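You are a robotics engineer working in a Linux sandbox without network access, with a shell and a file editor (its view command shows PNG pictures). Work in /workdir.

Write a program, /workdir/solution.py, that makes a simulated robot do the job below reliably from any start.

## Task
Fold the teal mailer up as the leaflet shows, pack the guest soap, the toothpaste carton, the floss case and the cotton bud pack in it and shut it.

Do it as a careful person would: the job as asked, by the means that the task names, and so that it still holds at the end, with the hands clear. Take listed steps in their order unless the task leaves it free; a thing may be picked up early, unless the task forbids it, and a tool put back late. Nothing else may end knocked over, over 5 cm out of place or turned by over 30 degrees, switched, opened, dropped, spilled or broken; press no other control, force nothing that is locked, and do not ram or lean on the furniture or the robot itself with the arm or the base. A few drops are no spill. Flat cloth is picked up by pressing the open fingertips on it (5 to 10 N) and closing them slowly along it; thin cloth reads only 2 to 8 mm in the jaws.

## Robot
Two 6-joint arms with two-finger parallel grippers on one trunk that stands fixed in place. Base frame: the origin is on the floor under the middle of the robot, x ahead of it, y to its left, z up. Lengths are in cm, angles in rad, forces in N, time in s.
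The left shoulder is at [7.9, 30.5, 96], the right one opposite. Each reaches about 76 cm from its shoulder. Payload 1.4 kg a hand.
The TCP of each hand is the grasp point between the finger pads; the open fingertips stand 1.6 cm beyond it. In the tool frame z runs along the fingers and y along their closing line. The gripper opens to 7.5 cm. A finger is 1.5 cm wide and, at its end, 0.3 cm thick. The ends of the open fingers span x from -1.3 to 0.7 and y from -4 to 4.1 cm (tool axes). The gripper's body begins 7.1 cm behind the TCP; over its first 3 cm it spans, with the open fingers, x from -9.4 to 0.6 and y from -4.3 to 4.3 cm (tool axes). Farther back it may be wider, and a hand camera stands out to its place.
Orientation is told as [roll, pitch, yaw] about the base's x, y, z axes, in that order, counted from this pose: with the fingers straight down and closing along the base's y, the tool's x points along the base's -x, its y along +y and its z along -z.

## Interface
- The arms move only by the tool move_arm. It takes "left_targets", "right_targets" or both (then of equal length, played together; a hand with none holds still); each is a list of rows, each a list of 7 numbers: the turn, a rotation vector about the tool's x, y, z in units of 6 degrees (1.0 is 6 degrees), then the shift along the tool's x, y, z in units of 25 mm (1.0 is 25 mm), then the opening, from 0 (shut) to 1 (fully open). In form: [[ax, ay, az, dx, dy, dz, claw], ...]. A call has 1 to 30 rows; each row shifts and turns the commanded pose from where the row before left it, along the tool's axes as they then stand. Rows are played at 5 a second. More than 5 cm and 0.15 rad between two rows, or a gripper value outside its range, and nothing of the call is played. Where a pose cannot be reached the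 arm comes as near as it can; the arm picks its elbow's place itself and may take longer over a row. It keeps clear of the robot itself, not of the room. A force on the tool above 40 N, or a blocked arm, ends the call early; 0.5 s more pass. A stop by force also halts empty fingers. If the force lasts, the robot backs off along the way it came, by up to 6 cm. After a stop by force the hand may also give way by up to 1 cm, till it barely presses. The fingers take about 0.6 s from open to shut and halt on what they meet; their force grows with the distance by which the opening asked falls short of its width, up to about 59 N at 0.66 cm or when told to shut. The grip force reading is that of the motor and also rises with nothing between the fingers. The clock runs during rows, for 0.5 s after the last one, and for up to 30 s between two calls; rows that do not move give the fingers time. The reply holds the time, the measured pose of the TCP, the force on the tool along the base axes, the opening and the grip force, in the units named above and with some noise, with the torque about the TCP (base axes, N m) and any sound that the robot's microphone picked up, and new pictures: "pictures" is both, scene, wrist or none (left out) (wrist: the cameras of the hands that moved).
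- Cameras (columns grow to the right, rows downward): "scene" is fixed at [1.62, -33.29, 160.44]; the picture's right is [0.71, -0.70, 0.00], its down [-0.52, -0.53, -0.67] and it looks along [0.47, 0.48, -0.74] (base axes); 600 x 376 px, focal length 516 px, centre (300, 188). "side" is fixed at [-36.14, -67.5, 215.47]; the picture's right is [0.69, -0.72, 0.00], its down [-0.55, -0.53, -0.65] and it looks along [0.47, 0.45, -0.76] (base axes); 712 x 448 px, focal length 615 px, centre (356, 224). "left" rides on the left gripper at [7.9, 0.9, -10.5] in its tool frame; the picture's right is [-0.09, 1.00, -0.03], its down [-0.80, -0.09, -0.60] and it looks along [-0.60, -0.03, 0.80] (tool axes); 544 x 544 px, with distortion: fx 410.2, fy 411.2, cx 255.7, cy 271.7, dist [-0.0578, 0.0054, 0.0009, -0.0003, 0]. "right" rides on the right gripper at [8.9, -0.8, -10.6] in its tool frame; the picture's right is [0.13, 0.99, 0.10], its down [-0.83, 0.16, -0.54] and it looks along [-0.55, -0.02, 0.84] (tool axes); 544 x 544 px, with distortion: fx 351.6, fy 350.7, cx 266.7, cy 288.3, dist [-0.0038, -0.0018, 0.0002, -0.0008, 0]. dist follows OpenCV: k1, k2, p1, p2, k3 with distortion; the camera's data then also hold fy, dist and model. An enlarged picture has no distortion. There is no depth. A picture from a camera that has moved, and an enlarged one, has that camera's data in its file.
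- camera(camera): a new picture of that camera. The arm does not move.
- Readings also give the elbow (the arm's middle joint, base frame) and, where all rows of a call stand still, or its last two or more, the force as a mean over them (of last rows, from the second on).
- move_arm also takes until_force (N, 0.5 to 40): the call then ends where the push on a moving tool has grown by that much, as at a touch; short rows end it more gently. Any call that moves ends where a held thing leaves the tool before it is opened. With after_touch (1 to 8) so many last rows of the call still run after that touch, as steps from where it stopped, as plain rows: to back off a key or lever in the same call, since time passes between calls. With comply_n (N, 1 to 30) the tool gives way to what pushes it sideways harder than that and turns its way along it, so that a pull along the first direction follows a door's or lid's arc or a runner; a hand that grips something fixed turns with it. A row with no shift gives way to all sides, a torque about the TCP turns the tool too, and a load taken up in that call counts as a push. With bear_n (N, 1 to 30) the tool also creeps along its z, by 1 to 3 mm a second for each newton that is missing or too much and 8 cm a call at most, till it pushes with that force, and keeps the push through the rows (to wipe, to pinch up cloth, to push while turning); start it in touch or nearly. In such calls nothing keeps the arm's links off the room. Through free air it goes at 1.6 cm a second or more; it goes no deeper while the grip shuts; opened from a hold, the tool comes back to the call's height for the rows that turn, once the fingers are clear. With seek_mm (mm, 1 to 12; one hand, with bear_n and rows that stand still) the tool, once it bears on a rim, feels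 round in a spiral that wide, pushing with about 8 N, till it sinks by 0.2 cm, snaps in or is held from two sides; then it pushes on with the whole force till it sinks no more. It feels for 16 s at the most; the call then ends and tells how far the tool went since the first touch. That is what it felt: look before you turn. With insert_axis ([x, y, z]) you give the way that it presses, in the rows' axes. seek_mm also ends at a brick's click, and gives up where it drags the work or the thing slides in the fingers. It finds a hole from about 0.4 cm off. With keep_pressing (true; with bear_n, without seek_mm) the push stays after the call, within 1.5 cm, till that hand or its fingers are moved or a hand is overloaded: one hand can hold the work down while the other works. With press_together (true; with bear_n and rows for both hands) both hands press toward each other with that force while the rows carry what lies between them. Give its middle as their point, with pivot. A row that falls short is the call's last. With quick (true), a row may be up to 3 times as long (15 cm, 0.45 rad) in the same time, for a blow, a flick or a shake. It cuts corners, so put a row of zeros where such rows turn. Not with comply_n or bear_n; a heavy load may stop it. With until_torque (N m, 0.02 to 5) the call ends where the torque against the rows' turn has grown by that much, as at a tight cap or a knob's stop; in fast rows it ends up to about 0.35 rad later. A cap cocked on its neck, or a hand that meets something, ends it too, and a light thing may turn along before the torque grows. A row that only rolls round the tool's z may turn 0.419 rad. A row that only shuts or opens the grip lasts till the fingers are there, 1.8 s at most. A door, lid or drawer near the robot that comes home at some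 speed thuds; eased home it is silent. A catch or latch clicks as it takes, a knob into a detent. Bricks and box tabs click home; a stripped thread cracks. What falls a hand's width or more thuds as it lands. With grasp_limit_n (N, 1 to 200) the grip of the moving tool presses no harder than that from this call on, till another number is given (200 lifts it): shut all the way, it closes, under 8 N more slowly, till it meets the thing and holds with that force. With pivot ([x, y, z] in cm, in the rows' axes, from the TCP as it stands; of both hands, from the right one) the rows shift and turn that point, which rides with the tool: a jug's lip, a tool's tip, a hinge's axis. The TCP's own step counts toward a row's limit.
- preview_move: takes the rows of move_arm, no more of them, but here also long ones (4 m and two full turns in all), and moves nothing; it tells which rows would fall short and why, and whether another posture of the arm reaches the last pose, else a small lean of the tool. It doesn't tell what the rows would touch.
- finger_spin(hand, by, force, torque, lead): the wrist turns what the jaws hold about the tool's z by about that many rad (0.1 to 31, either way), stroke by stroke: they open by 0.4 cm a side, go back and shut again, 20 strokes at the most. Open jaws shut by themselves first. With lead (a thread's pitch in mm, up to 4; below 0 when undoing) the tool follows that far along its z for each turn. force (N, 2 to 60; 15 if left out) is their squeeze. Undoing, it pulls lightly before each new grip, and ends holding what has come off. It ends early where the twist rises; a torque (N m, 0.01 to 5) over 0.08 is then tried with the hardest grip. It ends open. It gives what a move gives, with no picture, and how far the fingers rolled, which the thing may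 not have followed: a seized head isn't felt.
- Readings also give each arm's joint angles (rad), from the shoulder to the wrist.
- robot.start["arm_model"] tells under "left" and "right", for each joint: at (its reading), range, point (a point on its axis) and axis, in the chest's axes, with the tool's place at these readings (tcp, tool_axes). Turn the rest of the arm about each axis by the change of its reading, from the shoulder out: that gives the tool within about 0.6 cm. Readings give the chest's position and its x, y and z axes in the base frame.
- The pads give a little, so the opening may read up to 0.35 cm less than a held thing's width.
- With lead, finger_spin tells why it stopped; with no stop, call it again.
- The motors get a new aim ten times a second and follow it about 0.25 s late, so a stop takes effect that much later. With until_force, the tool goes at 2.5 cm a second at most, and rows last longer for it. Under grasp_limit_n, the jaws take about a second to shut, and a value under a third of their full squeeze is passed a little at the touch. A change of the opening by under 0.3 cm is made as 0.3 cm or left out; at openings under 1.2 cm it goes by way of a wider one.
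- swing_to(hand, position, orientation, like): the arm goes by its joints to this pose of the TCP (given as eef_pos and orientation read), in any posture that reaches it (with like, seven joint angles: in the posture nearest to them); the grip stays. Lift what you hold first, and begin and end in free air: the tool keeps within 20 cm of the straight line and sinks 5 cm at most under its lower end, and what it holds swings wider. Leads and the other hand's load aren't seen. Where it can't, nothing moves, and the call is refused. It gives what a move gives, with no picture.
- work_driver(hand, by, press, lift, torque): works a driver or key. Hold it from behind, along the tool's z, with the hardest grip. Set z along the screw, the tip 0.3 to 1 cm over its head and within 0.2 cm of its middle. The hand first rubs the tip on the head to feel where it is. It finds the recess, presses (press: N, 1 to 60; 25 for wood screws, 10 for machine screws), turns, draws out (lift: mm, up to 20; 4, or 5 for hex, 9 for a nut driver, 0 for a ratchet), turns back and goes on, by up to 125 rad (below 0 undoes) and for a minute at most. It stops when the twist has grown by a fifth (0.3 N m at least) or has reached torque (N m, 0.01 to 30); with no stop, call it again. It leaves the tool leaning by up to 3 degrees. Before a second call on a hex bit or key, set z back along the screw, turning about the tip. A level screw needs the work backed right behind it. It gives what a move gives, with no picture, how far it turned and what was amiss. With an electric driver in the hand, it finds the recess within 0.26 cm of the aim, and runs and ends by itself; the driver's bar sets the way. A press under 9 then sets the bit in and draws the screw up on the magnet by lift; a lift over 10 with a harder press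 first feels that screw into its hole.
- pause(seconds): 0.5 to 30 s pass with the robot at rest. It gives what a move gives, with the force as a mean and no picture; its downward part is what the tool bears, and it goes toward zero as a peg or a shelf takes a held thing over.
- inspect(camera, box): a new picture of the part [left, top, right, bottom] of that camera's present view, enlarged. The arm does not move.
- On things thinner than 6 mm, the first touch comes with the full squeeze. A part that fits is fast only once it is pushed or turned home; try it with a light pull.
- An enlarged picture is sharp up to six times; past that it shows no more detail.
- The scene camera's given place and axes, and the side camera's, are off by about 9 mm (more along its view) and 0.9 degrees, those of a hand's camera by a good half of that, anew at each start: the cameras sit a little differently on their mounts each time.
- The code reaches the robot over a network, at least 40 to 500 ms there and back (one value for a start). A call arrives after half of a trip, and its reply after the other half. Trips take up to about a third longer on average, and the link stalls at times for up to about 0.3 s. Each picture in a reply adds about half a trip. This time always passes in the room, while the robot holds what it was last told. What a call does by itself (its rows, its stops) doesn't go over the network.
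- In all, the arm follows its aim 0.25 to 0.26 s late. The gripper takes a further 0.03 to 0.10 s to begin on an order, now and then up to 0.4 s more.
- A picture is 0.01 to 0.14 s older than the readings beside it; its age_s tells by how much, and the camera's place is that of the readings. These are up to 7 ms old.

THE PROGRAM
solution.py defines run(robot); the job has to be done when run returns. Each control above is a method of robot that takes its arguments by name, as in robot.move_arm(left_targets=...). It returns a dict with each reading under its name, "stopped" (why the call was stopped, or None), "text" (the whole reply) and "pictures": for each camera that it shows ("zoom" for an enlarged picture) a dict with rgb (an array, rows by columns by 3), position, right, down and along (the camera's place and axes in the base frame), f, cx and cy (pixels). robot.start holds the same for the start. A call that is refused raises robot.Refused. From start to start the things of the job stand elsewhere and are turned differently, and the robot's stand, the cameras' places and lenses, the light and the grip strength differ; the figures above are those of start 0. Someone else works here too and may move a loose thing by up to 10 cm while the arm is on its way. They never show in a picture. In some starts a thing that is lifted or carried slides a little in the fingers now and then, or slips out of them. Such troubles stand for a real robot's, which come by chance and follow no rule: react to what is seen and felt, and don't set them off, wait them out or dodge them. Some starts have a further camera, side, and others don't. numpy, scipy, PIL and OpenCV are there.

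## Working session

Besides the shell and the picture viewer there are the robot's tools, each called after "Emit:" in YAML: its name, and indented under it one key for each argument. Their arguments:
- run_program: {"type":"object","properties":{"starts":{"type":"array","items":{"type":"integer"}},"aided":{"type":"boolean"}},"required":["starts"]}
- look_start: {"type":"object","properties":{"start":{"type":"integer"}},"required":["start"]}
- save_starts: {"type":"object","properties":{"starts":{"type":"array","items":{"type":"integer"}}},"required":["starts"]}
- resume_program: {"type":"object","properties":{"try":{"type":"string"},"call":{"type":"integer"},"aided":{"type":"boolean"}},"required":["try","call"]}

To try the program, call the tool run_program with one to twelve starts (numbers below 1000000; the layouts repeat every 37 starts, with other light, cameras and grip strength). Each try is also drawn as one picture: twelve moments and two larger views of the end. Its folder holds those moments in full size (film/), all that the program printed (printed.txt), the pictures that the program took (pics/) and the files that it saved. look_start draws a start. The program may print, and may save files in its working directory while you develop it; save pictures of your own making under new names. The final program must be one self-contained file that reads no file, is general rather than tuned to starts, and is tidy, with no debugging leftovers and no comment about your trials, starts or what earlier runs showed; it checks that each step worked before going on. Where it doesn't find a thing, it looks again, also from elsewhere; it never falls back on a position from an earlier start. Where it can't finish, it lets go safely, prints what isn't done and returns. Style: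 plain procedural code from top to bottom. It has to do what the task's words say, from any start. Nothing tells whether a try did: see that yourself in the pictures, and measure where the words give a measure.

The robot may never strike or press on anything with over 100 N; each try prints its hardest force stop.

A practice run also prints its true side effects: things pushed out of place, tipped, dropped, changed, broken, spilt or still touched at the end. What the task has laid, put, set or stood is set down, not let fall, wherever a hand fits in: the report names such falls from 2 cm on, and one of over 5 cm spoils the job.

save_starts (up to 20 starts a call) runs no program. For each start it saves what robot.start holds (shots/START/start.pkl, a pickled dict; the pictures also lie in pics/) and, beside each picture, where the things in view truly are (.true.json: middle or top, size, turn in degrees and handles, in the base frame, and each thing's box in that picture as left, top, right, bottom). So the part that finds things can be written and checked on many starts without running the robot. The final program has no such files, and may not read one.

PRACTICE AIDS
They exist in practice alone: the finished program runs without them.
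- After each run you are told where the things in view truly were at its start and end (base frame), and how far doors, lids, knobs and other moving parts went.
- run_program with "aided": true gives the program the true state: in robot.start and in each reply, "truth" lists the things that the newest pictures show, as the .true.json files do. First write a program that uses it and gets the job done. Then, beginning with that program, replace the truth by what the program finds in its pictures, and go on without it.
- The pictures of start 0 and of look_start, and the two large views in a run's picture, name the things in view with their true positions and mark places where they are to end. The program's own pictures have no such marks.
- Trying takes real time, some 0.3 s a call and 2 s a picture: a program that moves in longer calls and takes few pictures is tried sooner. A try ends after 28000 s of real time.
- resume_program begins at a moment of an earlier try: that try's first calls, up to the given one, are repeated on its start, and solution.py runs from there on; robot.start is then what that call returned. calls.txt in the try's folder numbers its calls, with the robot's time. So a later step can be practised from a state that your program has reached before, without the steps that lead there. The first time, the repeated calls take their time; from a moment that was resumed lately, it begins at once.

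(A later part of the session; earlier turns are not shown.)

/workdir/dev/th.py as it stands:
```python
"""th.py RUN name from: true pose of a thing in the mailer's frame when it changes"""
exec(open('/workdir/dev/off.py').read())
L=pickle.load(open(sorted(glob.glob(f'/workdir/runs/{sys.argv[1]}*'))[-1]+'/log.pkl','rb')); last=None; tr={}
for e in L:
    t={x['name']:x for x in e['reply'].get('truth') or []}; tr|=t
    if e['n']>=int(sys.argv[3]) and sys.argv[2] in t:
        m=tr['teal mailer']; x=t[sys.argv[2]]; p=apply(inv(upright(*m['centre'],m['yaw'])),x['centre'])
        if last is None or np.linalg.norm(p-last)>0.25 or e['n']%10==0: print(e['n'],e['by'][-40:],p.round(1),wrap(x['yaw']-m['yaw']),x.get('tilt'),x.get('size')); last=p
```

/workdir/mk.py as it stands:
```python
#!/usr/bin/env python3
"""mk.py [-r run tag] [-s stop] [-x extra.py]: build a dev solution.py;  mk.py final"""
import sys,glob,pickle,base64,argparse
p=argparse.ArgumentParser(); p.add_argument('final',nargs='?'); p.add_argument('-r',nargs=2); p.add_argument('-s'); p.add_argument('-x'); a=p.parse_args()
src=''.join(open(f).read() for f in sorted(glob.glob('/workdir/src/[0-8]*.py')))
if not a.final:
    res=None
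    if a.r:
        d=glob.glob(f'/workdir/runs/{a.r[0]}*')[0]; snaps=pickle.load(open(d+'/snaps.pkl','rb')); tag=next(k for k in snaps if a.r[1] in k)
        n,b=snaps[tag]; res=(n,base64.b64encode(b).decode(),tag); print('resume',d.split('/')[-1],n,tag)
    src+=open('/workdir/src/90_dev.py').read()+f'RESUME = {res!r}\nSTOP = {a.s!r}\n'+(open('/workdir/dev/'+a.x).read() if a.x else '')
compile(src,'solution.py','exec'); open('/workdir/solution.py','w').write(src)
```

```bash
cd /workdir && cat src/82_sides.py src/83_pack.py src/84_lid.py src/88_job.py
```

```text
# ---------------------------------------------------------------- the ears and the side walls
# The mailer faces the robot from here on, so each hand has one side of it.

def hold_floor(hand):
    side = S.arm[hand].side
    pin(hand, (side, 80, 35, 55), (-5 * side, 0, 0.45), 14)


def fold_ear(hand, wall):
    hold_floor(other(hand))
    name, side = f"{hand} {wall} ear", -S.arm[hand].side
    hinge, angle = hinge_of(name, 7.6 if wall == "back" else -7.6), min(S.angles[name], -10 if wall == "back" else -40)
    level = SimpleNamespace(**vars(hinge) | {"normal": unit(hinge.normal * (1, 1, 0))})  # outside of a leaning wall, its ear's way dips to the table
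    stances = ((90, 140), (50, 40), (180, 105)) if wall == "back" else ((170, 165), (40, 28), (145, 200))

    def axes(a):
        return stance(side, *[np.interp(a, (0, 160), pair) for pair in stances])

    def aim(a, share):
        return pushing(hand, hinge if a > 0 else level, axes(a), a, 4.5, share, -0.55)

    reach(hand, placed(axes(angle), spot(level, angle, 4.5, -2.0)), 0.0, 4)
    go(hand, aim(angle - 5, 0), *[aim(a, 1.1) for a in span(angle, 172)], pace=0.7, rest=4)
    if S.angles[name] > 60:
        call("pause", seconds=10)
    go(hand, *[aim(a, 0) for a in span(170, 70)], pace=1.2)
    withdraw(hand, 5)
    look({name: 95})


def square_wall(hand, wall):
    """Set a wall upright by its ear."""
    side, end, before = -S.arm[hand].side, 1 if wall == "back" else -1, min(S.angles[wall], 86)
    hinge, T = hinge_of(wall), placed(stance(side, 90, 35 + 10 * end, 90), at(9.85 * side, 2.2 * end, 3.2))
    reach(hand, swung(hinge, before - 90) @ T, 0.4, 5)
    set_grip(hand, 0.0, grasp_limit_n=8)
    go(hand, *[swung(hinge, a - 90) @ T for a in span(before, 92)], bearing_on(hand, swung(hinge, 4) @ T, -2 * UP), pace=0.4, rest=2)
    if wall == "front":  # with its ear down on the floor it leans in, where the side's rim would catch on it
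        T = swung(hinge, -3.5) @ where(hand)
        go(hand, T, pace=0.4)
        settle(hand, T, 0.12, 4)
    let_go(hand)
    look({wall: 88})


def rolling(hand, turned):
    """Aim and opening of a hand whose inner pad has turned the inner wall so far, while its outer pad backs the outer wall."""
    side = -S.arm[hand].side
    hinge = hinge_of(hand + " outer", np.interp(turned, (150, 230), (-0.3, 0.4)))
    outer = min(90, turned - 20)
    rim = outer + np.interp(turned - outer, (20, 60, 125), (8, 35, 96))
    radius = np.interp(turned, (30, 70, 150, 185, 238), (4.5, 2.1, 2.1, 2.6, 5.3))
    place = spot(hinge, turned, radius, -HALF) + 6.09 * outward(hinge, outer) + 0.68 * outward(hinge, rim)
    lean, forward = np.interp(turned, (110, 180, 225, 240), (48, 30, 10, 0)), np.interp(turned, (60, 150, 230), (0, 20, 30))
    R = S.box[:3, :3] @ turn((0, side, 0), lean) @ tool((0, 0, 0), 90, forward, 90)[:3, :3]
    gap = (np.interp(turned, (112, 130, 170, 197), (2.5, 2.0, 1.8, HALF)) + (hinge.centre - place) @ hinge.flat) / math.cos(math.radians(lean))
    gap = min(gap, 7.5) if turned > 112 else np.interp(turned, (75, 108), (0, 5.2))
    pad = np.array([TIP[0], side * gap / 2, TIP[2]])
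    force = np.interp(turned, (100, 118, 200, 238), (1.4, 4.0, 4.0, 1.0)) * outward(hinge, turned + 90) - np.interp(turned, (180, 210, 238), (0, 3, 1)) * hinge.flat
    force += np.interp(turned, (115, 140, 200, 225), (0, 2.5, 2.5, 0)) * outward(hinge, turned)  # a pull toward the free edge bends the rim first
    return bearing_on(hand, placed(R, place, pad), force, pad), gap / 7.5


def side_edge(hand):
    """Distance and angle of a side's free edge from the floor's crease."""
    return polar(hinge_of(hand + " outer"), apply(panel_poses(S.box, S.angles)[hand + " inner"], (-23.2 * S.arm[hand].side, 0, 0)))


def lift_side(hand):
    hold_floor(other(hand))
    S.angles[hand + " inner"] = sprung(0.63 * prise(hand, hinge_of(hand + " rim"), 6.74, 10, 42, 2))
    S.loose.add(hand + " inner")
    look()


def roll_over(hand):
    """Raise a side wall and roll it over the ears, till the fingers stand on either side of it."""
    side, hinge, (radius, angle) = -S.arm[hand].side, hinge_of(hand + " outer", -0.3), side_edge(hand)
    panels = descendants(hand + " outer")
    half_rolled = sum(S.angles[name] for name in panels) > 130
    aims, openings = zip(*[rolling(hand, a) for a in span(202 if half_rolled else 30, 240, 8)])
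    if half_rolled:
        R, outer, pad = rolling(hand, 100)[0][:3, :3], S.angles[hand + " outer"], TIP - (0, 3.75 * side, 0)
        reach(hand, placed(R, spot(hinge, outer, 5, -0.9), pad), 1.0, 3)
        go(hand, *[bearing_on(hand, placed(R, spot(hinge, a, 5, -HALF), pad), 2 * outward(hinge, a + 90), pad) for a in span(outer, 90)], pace=0.8)
    elif angle < 30:
        slip_under(hand, hinge, stance(side, 90, 48, 180), angle, radius)
    else:
        reach(hand, aims[0], 0.0, 2)
    S.angles |= dict.fromkeys(panels, 60.0)
    S.loose |= set(panels)
    with suppress(Failed):  # the wall may shut with a jerk, which stops the move
        go(hand, *aims, grip=openings, pace=0.8, rest=1)
    if np.linalg.norm(tip_of(hand) - at(9 * side, 0.3, 1.9)) > 2:
        raise Failed("the fingers do not go down beside the wall")


def squeeze_wall(hand):
    """Squeeze a rolled wall's tabs across the floor, then stroke them down into their slots with a light grip."""
    side = -S.arm[hand].side
    R = stance(side, 90, 30, 90)
    go(S.pin.hand, bearing_on(S.pin.hand, S.pin.pose, -6 * UP), pace=1.0)
    for squeeze in (12, 24, 36, 200, 200):
        with suppress(Failed):
            go(hand, placed(R, at((10.48 - min(width(hand), 2.8) / 2) * side, 0.4, 1.2)), grip=0.0, rest=2, grasp_limit_n=squeeze)
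        if width(hand) < 0.95:
            break
    go(S.pin.hand, braced(0 * UP), pace=1.0)
    T = placed(R, at(10.05 * side, 0.4, 1.2))
    go(hand, T, grasp_limit_n=5, rest=2)
    for force, push in ((10, 0), (15, 3), (22, 6), (28, 8), (28, 8)):  # an outward push puts the friction on the inner wall
        go(hand, bearing_on(hand, T, push * side * S.box[:3, 0] - force * UP), pace=0.5, rest=2)
        if S.clicks:
            return
        T = placed(R, at(10.05 * side, 0.4, 2.2))
        go(hand, where(hand))
        set_grip(hand, 1.25 / 7.5, grasp_limit_n=200)
        go(hand, shifted(T, 0.4 * UP), pace=0.5)
        set_grip(hand, 0.85 / 7.5)


def roll_side(hand):
    """Roll a side wall in and press it till its tabs click."""
    hold_floor(other(hand))
    for wall, least in (("back", 180), ("front", 180), ("back", 83), ("front", 83)):
        if not S.latched and S.angles[hand + " outer"] < 25 and S.angles[wall] < least:
            square_wall(hand, wall)
    roll_over(hand)
    squeeze_wall(hand)
    let_go(hand, 0.4, 7)
    rolled = dict.fromkeys(descendants(hand + " outer"), 90.0)
    look(rolled, by=[hand])
    if S.angles[hand + " outer"] > (70 if S.clicks else 82):
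        S.angles |= rolled
        press_rim(hand)
        if S.clicks:
            locked = rolled | dict.fromkeys(("front", "back", hand + " front ear", hand + " back ear"), 90.0)
            S.angles, S.loose, S.latched, S.clicks = S.angles | locked, S.loose - set(locked), S.latched | {hand}, 0


def hold_rim(hand):
    side = S.arm[hand].side
    pin(hand, (side, 90, 52, 0), (-10 * side, 0, 6.45), 15)


def press_rim(hand):
    """Feel for the top of a rolled wall and press it home."""
    side = -S.arm[hand].side
    for x in (9.9, 10.4, 9.3):
        T = placed(stance(side, 180, 20, 90), at(x * side, 0, 6.6))
        reach(hand, shifted(T, UP), 0.0, 2)
        go(hand, T, bearing_on(hand, T, -5 * UP), pace=0.5, rest=1)
        if tip_of(hand)[2] > S.table + 6.05:
            go(hand, bearing_on(hand, T, -12 * UP), bearing_on(hand, T, -25 * UP), pace=0.7, rest=1)
            go(hand, bearing_on(hand, T, -10 * UP), T, shifted(T, 3 * UP), pace=1)
            return
        go(hand, shifted(T, 3 * UP), pace=1)


# ---------------------------------------------------------------- packing

SLOTS = {"guest soap": (-4.2, 2.8), "toothpaste carton": (-2.8, -2.3), "floss case": (5.2, -2.2), "cotton bud pack": (3.8, 3.2)}
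CLEAR_FLOOR = np.array([(-8.6, -4.9), (8.6, 6.4)])  # what the lid's wings and flap leave free


def overhang(name, T):
    """How far a thing at a pose reaches out of the clear floor, along the mailer's x and y."""
    corners = apply(inv(S.box), corners_of(name, T))[:, :2]
    return np.minimum(corners.min(0) - CLEAR_FLOOR[0], 0) + np.maximum(corners.max(0) - CLEAR_FLOOR[1], 0)


def is_packed(name):
    return np.abs(overhang(name, S.things[name])).max() <= 0.3 * min(3, S.tried.count(name))


def is_inside(name):
    return (np.abs(apply(inv(S.box), S.things[name][:3, 3])[:2]) < (10, 6)).all()


def free_slot(name):
    """Where in the mailer a thing is to lie: in its slot, else on free floor, else on the other things."""
    half = np.array(THINGS[name][:2]) / 2
    others = [apply(inv(S.box), corners_of(n, T))[:, :2] for n, T in S.things.items() if n != name and is_inside(n)]

    def overlap(place):
        return sum(np.maximum(0, np.minimum(c.max(0), place + half) - np.maximum(c.min(0), place - half)).prod() for c in others)

    places = [np.array((x, y)) for x in np.linspace(half[0] - 7.9, 7.9 - half[0], 15) for y in np.linspace(half[1] - 4.2, 5 - half[1], 9)]
    best = min([np.array(SLOTS[name])] + places, key=lambda place: overlap(place) + 0.6 * np.linalg.norm(place - SLOTS[name]))
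    return (*best, HALF) if overlap(best) < 6 else (*max(places, key=overlap), HALF + 2)


def slot_pose(hand, name):
    """The pose in which a hand sets a thing down: heading away from that hand's side,
    and tilted on its lower edge so that the fingers stay off the wall beside it."""
    place, half = free_slot(name), THINGS[name][1] / 2
    tilt = np.interp(place[1] + half, (2, 5), (0, 17)) + np.interp(place[1] - half, (-3.6, -2), (-6, 0))
    edge = np.array([0, -np.sign(tilt) * half, 0])
    return S.box @ pose(turn((1, 0, 0), tilt), edge + place) @ upright(*-edge, 90 - 90 * S.arm[hand].side)


def put_in(hand, name):
    slot = slot_pose(hand, name)
    beside = upright(*at(-20 * S.arm[hand].side, 0, 3.5), yaw_of(slot))
    above = upright(*at((inv(S.box) @ slot)[0, 3], 0, 8.5), yaw_of(slot))
    carry_to(beside)
    bring(shifted(beside, 5 * UP), above, slot @ pose(p=(0, 0, 6)), slot @ pose(p=(0, 0, 2.8)), pace=2.0)
    settle(hand, slot @ pose(p=(0, 0, 2.8)) @ S.held.grip)
    bring(shifted(slot, -0.1 * UP), pace=0.5)
    settle(hand, slot @ S.held.grip, 0.3, 1)
    release(0.9)
    look(by=[hand])
    sight_thing(hand, name)


def pack(name):
    hand, grip = nearest_hands(name)[0], grip_on(name, 20)
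    unpin()
    park(other(hand))
    look(by=[hand])
    if is_inside(name):
        shift = S.box[:3, :2] @ -overhang(name, S.things[name])
        S.tried.append(name)
        hold_rim(other(hand))
        if not drag(hand, name, shift + unit(shift)):
            raise Failed(f"the {name} lies in the way of the lid")
    elif abs(S.things[name][1, 3] - S.box[1, 3]) < 19 or not face_grip(hand, name, grip):
        set_aside(name)
    elif pick(hand, name, grip):
        put_in(hand, name)


# ---------------------------------------------------------------- the lid

def hold_front(hand):
    """Take the front wall, slide the mailer to the working pose and hold it down there."""
    side = S.arm[hand].side
    grip = inv(S.box) @ placed(stance(side, 0, 20, 0), at(-3 * side, -5.9, 3.4))
    reach(hand, S.box @ grip, 0.35, 6)
    set_grip(hand, 0.0, grasp_limit_n=50)
    S.box = work_pose()
    go(hand, shifted(S.box @ grip, 0.3 * UP), S.box @ grip, pace=0.7, rest=1)
    go(hand, bearing_on(hand, S.box @ grip, -12 * UP), pace=0.7, rest=1)
    S.pin = SimpleNamespace(hand=hand, pose=S.box @ grip, force=0)
    look(moved=2, by=[other(hand)])


def fold_wing(hand):
    unpin()
    park(hand)
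    hold_front(other(hand))
    name, side = hand + " wing", -S.arm[hand].side
    angle, lid = S.angles[name], S.angles["lid"]

    def hinge(a):  # the lid gives way, too; the push begins near its crease so that it gives less than the wing
        return hinge_of(name, np.interp(a, (40, 100), (17.0, 17.8)), lid=lid + np.interp(a, (0, 12, 25, 60, 90, 150), (0, 18, 18, 12, 4, -12)))

    def axes(a):
        return stance(side, *[np.interp(a, (40, 165), pair) for pair in ((135, 60), (60, 60), (180, 133))])

    def aim(a, share):
        return pushing(hand, hinge(a), axes(a), a, np.interp(a, (20, 70), (3.8, 4.4)), share, -0.6)

    reach(hand, placed(axes(angle), spot(hinge_of(name, 17.4), angle, 3.8, -2.2)), 0.0, 3)
    go(hand, aim(angle - 5, 0), *[aim(a, 1.1) for a in span(angle, 178)], pace=0.7, rest=4)
    go(hand, *[aim(a, 0) for a in span(178, 62)], pace=1.2)
    withdraw(hand, 5)
    look({name: 94, "lid": lid})


def crease_lid(hand):
    hold_rim(other(hand))
    side, hinge, angle = -S.arm[hand].side, hinge_of("lid"), S.angles["lid"]

    def axes(a):
        return stance(side, *[np.interp(a, (-20, 60), pair) for pair in ((160, 165), (55, 35), (165, 140))])

    reach(hand, placed(axes(angle), spot(hinge, angle, 9.5, -2.2)), 0.0, 4)
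    go(hand, *[pushing(hand, hinge, axes(a), a, 9.5, 1.1) for a in span(angle, 80)], pace=1.2, rest=1)
    call("pause", seconds=10)
    go(hand, *[pushing(hand, hinge, axes(a), a, 9.5, 0) for a in span(80, 25)], pace=1.5)
    withdraw(hand, 5)
    look({"lid": 47})


def straddle(hand, on_lid, in_front):
    """Pose and opening of a hand with its fingertips at two places."""
    y = unit(on_lid - in_front) * S.arm[hand].side
    x = turn(y, -30) @ (-S.arm[hand].side * S.box[:3, 0])
    return placed(np.c_[x, y, cross(x, y)], (on_lid + in_front) / 2), min(1.0, np.linalg.norm(on_lid - in_front) / 7.5)


def lid_and_flap(lid, flap, inside=-0.2):
    return spot(hinge_of("lid"), lid, 7.9, inside - 0.1), spot(hinge_of("flap", lid=lid), flap, 3.5, inside)


def tuck_flap(hand):
    """Curl the flap under with a pinch, lead it in behind the front wall and follow the lid down with one fingertip."""
    hold_rim(other(hand))
    lid, flap = S.angles["lid"], S.angles["flap"]
    reach(hand, *straddle(hand, *lid_and_flap(lid, flap, -1.0)), 3)
    for angles in ((lid, flap), (lid + 2, 92), (max(lid + 3, 52), 114), (63, 114), (70, 109)):
        lead(hand, *straddle(hand, *lid_and_flap(*angles)))
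    for lid, height in ((71, 7.2), (87, 5.2)):
        lead(hand, *straddle(hand, lid_and_flap(lid, 90)[0], at(0, -7.3, height)))
    withdraw(hand, 5)
    look({"lid": 85, "flap": 92}, by=[hand])


def press_lid(hand):
    hold_rim(other(hand))
    side, hinge, angle = -S.arm[hand].side, hinge_of("lid"), S.angles["lid"]
    R = stance(side, 170, 25, 130)
    reach(hand, placed(R, spot(hinge, angle, 10.2, -2)), 0.0, 3)
    go(hand, *[pushing(hand, hinge, R, a, 10.2, 1.5) for a in span(angle, 90)], pushing(hand, hinge, R, 90, 10.2, 6), pace=0.7, rest=1)
    call("pause", seconds=20)
    go(hand, *[pushing(hand, hinge, R, a, 10.2, 0) for a in (92, 75)], pace=0.7)
    withdraw(hand, 5)
    unpin()
    S.angles["lid"] = 90
    park(other(hand))
    look({"lid": 90, "flap": 90}, by=[hand])
    if S.angles["lid"] > 87:
        S.latched.add("lid")


# ---------------------------------------------------------------- the job

def stand_back():
    """Put down what is held, let go and take the hands clear."""
    free = [hand for hand in HANDS if not is_pinning(hand)]
    steps = [partial(let_go, hand, max(0.4, S.arm[hand].grip)) for hand in free] + [partial(park, hand) for hand in (*free, *HANDS, *HANDS)]
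    for step in [put_back] + steps:
        with suppress(Failed, S.robot.Refused):
            step()


def insist(what, done, step, *arguments, tries=4):
    """Do a step until it is seen to have worked."""
    trouble = "it does not come right"
    for _ in range(tries):
        if done():
            return
        try:
            step(*arguments)
        except (Failed, S.robot.Refused) as failure:
            trouble, held = failure, S.held
            stand_back()
            look({name: S.angles[name] for name in S.loose}, moved=4)
            if held:
                find_again(held.name)
    if not done():
        raise Failed(f"could not {what}: {trouble}")


def folded_past(name, angle):
    return lambda: S.angles[name] > angle


def look_around():
    find_blank()
    survey(6)
    find_things(list(THINGS))


def lay_out():
    for name in sorted(THINGS, key=lambda name: from_shoulder(nearest_hands(name)[0], S.things[name][:3, 3])[0]):
        insist(f"set the {name} aside", partial(is_aside, name), set_aside, name, tries=9)
    look(moved=2)
    insist("lay the flat mailer straight", lies_straight, push_blank, tries=16)


def fold_up():
    insist("raise the front's edge", folded_past("front", 5.5), raise_front_edge)
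    insist("crease the flap", folded_past("flap", 55), crease_flap)
    insist("raise the lid", folded_past("back", 40), swing_lid_up, tries=6)
    insist("fold the back wall", folded_past("back", 81), fold_back)
    insist("fold the front wall", folded_past("front", 81), fold_front)
    insist("turn the mailer", faces_robot, turn_box, tries=5)
    for hand in ("right", "left"):
        for wall in ("back", "front"):
            insist(f"fold the {hand} {wall} ear", folded_past(f"{hand} {wall} ear", 88), fold_ear, hand, wall)
    for hand in ("left", "right"):
        insist(f"lift the {hand} side", lambda: side_edge(hand)[1] > 2.5, lift_side, hand)
        insist(f"lock the {hand} side", lambda: hand in S.latched, roll_side, hand)


def pack_things():
    for name in SLOTS:
        insist(f"pack the {name}", partial(is_packed, name), pack, name, tries=12)


def shut():
    for hand in ("right", "left"):
        insist(f"fold the {hand} wing", folded_past(hand + " wing", 89), fold_wing, hand, tries=6)
    insist("crease the lid", folded_past("lid", 35), crease_lid, "right")
    insist("tuck the flap in", folded_past("lid", 68), tuck_flap, "right")  # with its flap out, the lid springs far open
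    insist("shut the lid", lambda: "lid" in S.latched, press_lid, "right")


def run(robot):
    begin(robot)
    try:
        look_around()
        lay_out()
        survey(3)
        fold_up()
        pack_things()
        shut()
        print("The mailer is folded, packed and shut.")
    except (Failed, robot.Refused) as trouble:
        print(f"Not finished: {trouble}. The steps after that are not done either.")
    stand_back()
```

```bash
cd /workdir && head -5 dev/pk.py dev/ends.py dev/mv.py; python3 dev/ends.py '102*' 2>&1 | cut -c1-240 | tail -40; python3 dev/th.py 102_start93 'guest soap' 0 | tail -8 | cut -c1-200
```

```text
==> dev/pk.py <==
"""pk.py GLOB: true and seen places of packed things in the mailer's frame"""
exec(open('/workdir/dev/cs.py').read().split("\nif __name")[0])
for d in sorted(glob.glob(f'/workdir/runs/{sys.argv[1]}')):
    L=pickle.load(open(d+'/log.pkl','rb')); sn=pickle.load(open(d+'/snaps.pkl','rb'))
    k=[k for k in sn if 'wing' in k]

==> dev/ends.py <==
"""ends.py GLOB: last true angles"""
import pickle,glob,sys
K=['front wall','back wall','lid','tuck flap']+[s+k for s in('left ','right ') for k in('front ear','back ear','outer wall','wall top','inner wall','lid wing')]
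print('    ',' '.join(''.join(w[0] for w in k.split()).rjust(4) for k in K))
for d in sorted(glob.glob(f'/workdir/runs/{sys.argv[1]}')):

==> dev/mv.py <==
"""mv.py GLOB: calls in which the mailer truly moved although it should not"""
exec(open('/workdir/dev/off.py').read())
for d in sorted(x for g in sys.argv[1:] for x in glob.glob('/workdir/runs/'+g)):
    L=pickle.load(open(d+'/log.pkl','rb')); last=None; out=[]
    for e in L:
       fw   bw    l   tf  lfe  lbe  low  lwt  liw  llw  rfe  rbe  row  rwt  riw  rlw
111    89   91   91   88   90   90   90   89   90   93   90   90   90   90   90   95
112    89   91   91   88   90   90   90   90   89   95   90   90   90   90   89   95
113    89   91   91   88   90   90   90   89   90   95   90   90   90   89   90   94
114    89   91   90   90   90   90   90   89   90   94   90   90   90   88   92   94
115    89   91   91   88   90   90   90   89   90   94   90   90   90   93   86   95
116    89   91   91   88   90   90   90   89   90   94   90   90   90   93   86   95
80     89   91   91   88   90   90   90   94   86   95   90   90   90   92   87   95
88     89   91   91   88   90   90   90   90   89   94   90   90   90   93   86   95
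89     89   91   91   88   90   90   90   89   90   95   90   90   90   93   87   95
91     89   91   91   88   90   90   90   90   90   94   90   90   90   93   86   95
92     89   91   91   88   90   90   90   89   90   95   90   90   90   89   90   95
93     89   91   91   88   90   90   90   89   90   94   90   90   90   90   90   95
680 >crease_lid>hold_rim>pin>unpin>let_go>go [-4.4  2.7  1.2] 1.0 0 [6.6, 4.4, 2.0]
690 shut>crease_lid>reach>travel [-4.4  2.7  1.2] 1.0 0 [6.6, 4.4, 2.0]
700 shut>tuck_flap>reach>go [-4.4  2.7  1.2] 0.0 0 [6.6, 4.4, 2.0]
710 shut>tuck_flap>lead>peek>take_view>shoot [-4.4  2.7  1.2] 0.0 0 [6.6, 4.4, 2.0]
720 shut>tuck_flap>lead>lead>settle>go [-4.4  2.7  1.2] 0.0 0 [6.6, 4.4, 2.0]
730 uck_flap>look>look>mailer_view>take_view [-4.4  2.7  1.2] 0.0 0 [6.6, 4.4, 2.0]
740 shut>press_lid>park>travel [-4.4  2.7  1.2] 0.0 0 [6.6, 4.4, 2.0]
750 stand_back>park>travel [-4.4  2.7  1.2] 0.0 0 [6.6, 4.4, 2.0]
```

```bash
cd /workdir && cat src/90_dev.py; tail -30 runs/102_start93/printed.txt | cut -c1-200
```

```text
# ---------------------------------------------------------------- dev harness
import pickle, base64, zlib, traceback, os, time
np.set_printoptions(precision=2, suppress=True, linewidth=200)
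DEV = SimpleNamespace(n=0, log=[], snaps={}, lines=[], truth={}, skip=None, stop=None, t0=time.time(), retries=[], pics=0)
SHORT = {'front wall': 'front', 'back wall': 'back', 'tuck flap': 'flap', 'lid': 'lid'}
for _s in ('left ', 'right '):
    SHORT.update({_s + a: _s + b for a, b in (('front ear', 'front ear'), ('back ear', 'back ear'), ('outer wall', 'outer'), ('wall top', 'rim'), ('inner wall', 'inner'), ('lid wing', 'wing'))})
def note(*a): DEV.lines.append(' '.join(str(x) for x in a))
def _slim(o):
    if isinstance(o, dict): return {k: (np.broadcast_to(np.uint8(0), v.shape) if k == 'rgb' else _slim(v)) for k, v in o.items() if k != 'truth'}
    if isinstance(o, SimpleNamespace): return SimpleNamespace(**_slim(vars(o)))
    if isinstance(o, list): return [_slim(v) for v in o]
    return o
def state(): return zlib.compress(pickle.dumps(_slim({k: v for k, v in vars(S).items() if k != 'robot'})), 1)
def wrapped(f):
    g = globals()[f.__name__]
    return lambda *a, **k: f(g, *a, **k)
@wrapped
def call(real, name, **arguments):
    DEV.n += 1
    reply = real(name, **arguments)
    if "left_eef_pos" in reply:
        if reply['stopped'] or any('reach' in k for k in reply): note('  !!', DEV.n, reply['stopped'], [str(reply[k])[:200] for k in reply if 'reach' in k])
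        if reply.get('heard'): note('  ~~', DEV.n, reply['heard'])
    DEV.truth.update({x['name']: x for x in reply.get('truth') or []})
    e = dict(n=DEV.n, name=name, reply=dict(reply), last={k: v for k, v in S.reply.items() if k != 'pictures'}, aim={h: a.aim_joints for h, a in S.arm.items()},
             by='>'.join(f.name for f in traceback.extract_stack()[:-2] if f.filename == call.__code__.co_filename and f.name not in ('<lambda>', 'run', 'insist', 'follow', 'play', 'counted')))
    if reply.get('pictures'):
        e['state'] = state(); DEV.pics += 1
        e['reply']['pictures'] = {c: dict(p, rgb=None, png=cv2.imencode('.png', p['rgb'])[1]) for c, p in reply['pictures'].items()}
    DEV.log.append(e)
    return reply
def mark(tag):
    DEV.snaps[tag] = (DEV.n, state())
    note(f'== {tag}: call {DEV.n} t={S.reply["time_s"]}')
def brief(a): return ' '.join(f"{k.replace('right ', 'R').replace('left ', 'L').replace(' ear', 'E')}={v}" for k, v in a.items())
def true_angles(): return {SHORT[k[12:]]: x['now'] for k, x in DEV.truth.items() if 'now' in x}
@wrapped
def look(real, folded=None, **k):
    DEV.truth, n, before = {}, DEV.n, S.box
    real(folded, **k)
    m, a = DEV.truth.get('teal mailer'), true_angles()
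    d = inv(before) @ S.box
    text = f'   look[{n + 1}-{DEV.n}] {DEV.fit} at {S.box[0, 3]:.1f},{S.box[1, 3]:.1f},{yaw_of(S.box):.0f} moved {d[0, 3]:.1f},{d[1, 3]:.1f},{yaw_of(d):.0f}'
    if m:
        e = S.box[:3, 3] - m['centre'] - S.gauge
        text += f' err {e[0]:.1f},{e[1]:.1f},{wrap(yaw_of(S.box) - m["yaw"]):.0f}' + (f' TILT {m["tilt"]}' if m['tilt'] else '')
    note(text, brief({p: f'{v:.0f}/{a[p]:.0f}' if p in a else f'{v:.0f}' for p, v in S.angles.items() if p in (folded or ()) or p in a and abs(a[p] - v) > 3.5 or p in S.loose and 0.01 < abs(v) < 13 and 'ear' not in p}))
    DEV.log[-1]['look'] = dict(first=n + 1, folded=folded, options=k, box=S.box, angles=dict(S.angles), truth=DEV.truth)
@wrapped
def interpret(real, views, *a):
    fit = real(views, *a); DEV.fit = ''.join(v.name[:2] for v in views) + f' q{fit[0]:.2f}'
    return fit
def thing_error(name):
    T, x = S.things[name], DEV.truth.get(name)
    text = f'{name.split()[1]} {T[0, 3]:.1f},{T[1, 3]:.1f},{yaw_of(T):.0f}'
    if x: e = T[:3, 3] - x['centre'] - S.gauge; text += f' err {e[0]:.1f},{e[1]:.1f},{math.remainder(yaw_of(T) - x["yaw"], 90):.0f}' + (f' TILT {x["tilt"]}' if x.get('tilt') else '')
    return text
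@wrapped
def sight_thing(real, hand, name):
    DEV.truth = {}; ok = real(hand, name); note(f'   sight[{DEV.n}]', ok, thing_error(name)); return ok
@wrapped
def find_things(real, names):
    DEV.truth = {}; real(names); note(f'   found[{DEV.n}]', ' | '.join(thing_error(n) for n in names))
@wrapped
def survey(real, count):
    if DEV.skip: return
    DEV.truth = {}; real(count); m = DEV.truth.get('teal mailer')
    S.gauge = S.box[:3, 3] - m['centre'] if m else np.zeros(3)
    note(f'   survey[{DEV.n}]', S.box[:3, 3], round(yaw_of(S.box), 1), m and m['yaw'], 'gauge', S.gauge, 'views', [len(a.views) for a in S.arm.values()], usable_cameras()[2:])
@wrapped
def lead(real, hand, *a):
    real(hand, *a); peek('lead', hand)
@wrapped
def prise(real, *a):
    r = real(*a); note(f'   prise {r:.0f}'); return r
@wrapped
def press_on(real, hand, hinge, *a):
    real(hand, hinge, *a); note(f'   pressed to {pushed_angle(hand, hinge):.0f} r {polar(hinge, tip_of(hand))[0]:.1f}')
@wrapped
def begin(real, robot):
    if not RESUME: return real(robot)
    DEV.n, DEV.skip = RESUME[0], RESUME[2].split('#')[0]; vars(S).update(pickle.loads(zlib.decompress(base64.b64decode(RESUME[1])))); S.robot = robot
    if 'left_eef_pos' in robot.start: S.reply = robot.start
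    S.balls = {}; [vars(S).setdefault(k, []) for k in ('pushes', 'tried')]
    if 'resumed' in globals(): resumed()
@wrapped
def look_around(real):
    if not DEV.skip: real()
class Stop(BaseException): pass
@wrapped
def insist(real, what, done, step, *arguments, **k):
    if DEV.skip and DEV.skip != what: return
    DEV.skip, count = None, [0]
    def counted(*a):
        count[0] += 1; mark(f'{what}#{count[0]}')
        if STOP and STOP in f'{what}#{count[0]}': raise Stop
        if count[0] > 1 and not any(w in what for w in ('straight', 'raise the lid', 'turn the')): DEV.retries.append(what)
        try: step(*a)
        except Exception as e:
            note('  FAILED', DEV.n, repr(e), [f'{f.name}:{f.lineno}' for f in traceback.extract_tb(e.__traceback__) if f.name != '<lambda>'][1:]); raise
    real(what, done, counted, *arguments, **k)
@wrapped
def run(real, robot):
    try: real(robot)
    except Stop: pass
    except Exception: note(traceback.format_exc()[-1200:]); print(DEV.lines[-1][-300:])
    finally:
        print('calls', DEV.n, 'pics', DEV.pics, 'real', round(time.time() - DEV.t0), 'retries', DEV.retries)
        open('log.txt', 'w').write('\n'.join(DEV.lines) + '\n'); pickle.dump(DEV.log, open('log.pkl', 'wb')); pickle.dump(DEV.snaps, open('snaps.pkl', 'wb'))
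def show(hand, tag=''):
    T, A = where(hand), aimed(hand); t = apply(T, TIP)
    note(f'   {tag} {hand[0]} tip', apply(inv(S.box), t) + [0, 0, HALF], 'lag', S.box[:3, :3].T @ (t - apply(A, TIP)), 'F', S.box[:3, :3].T @ S.reply[hand + '_ft_force'], 'w', width(hand))
def peek(tag='', cam='scene', at=(0, 3, 3), size=20):
    DEV.truth = {}; take_view(cam, apply(S.box, at), size); m = DEV.truth.get('teal mailer')
    note(f'   peek[{DEV.n}] {tag}', m and (m['centre'], m['yaw'], m['tilt']), brief({k: round(v) for k, v in true_angles().items() if abs(v - S.angles[k]) > 2}))
def mt(x, y, z, facing, lean=0, toward=0, point=TIP):
    y0 = yaw_of(S.box); return tool(at(x, y, z), facing + y0, lean, toward + y0, point)
The mailer is folded, packed and shut.
calls 751 pics 197 real 1659 retries ['pack the guest soap']
```

```bash
cd /workdir && ./mk.py && df -h . | tail -1 && du -sh runs
```

```text
/dev/vda        252G   15G   67G  19% /
14G	runs
```

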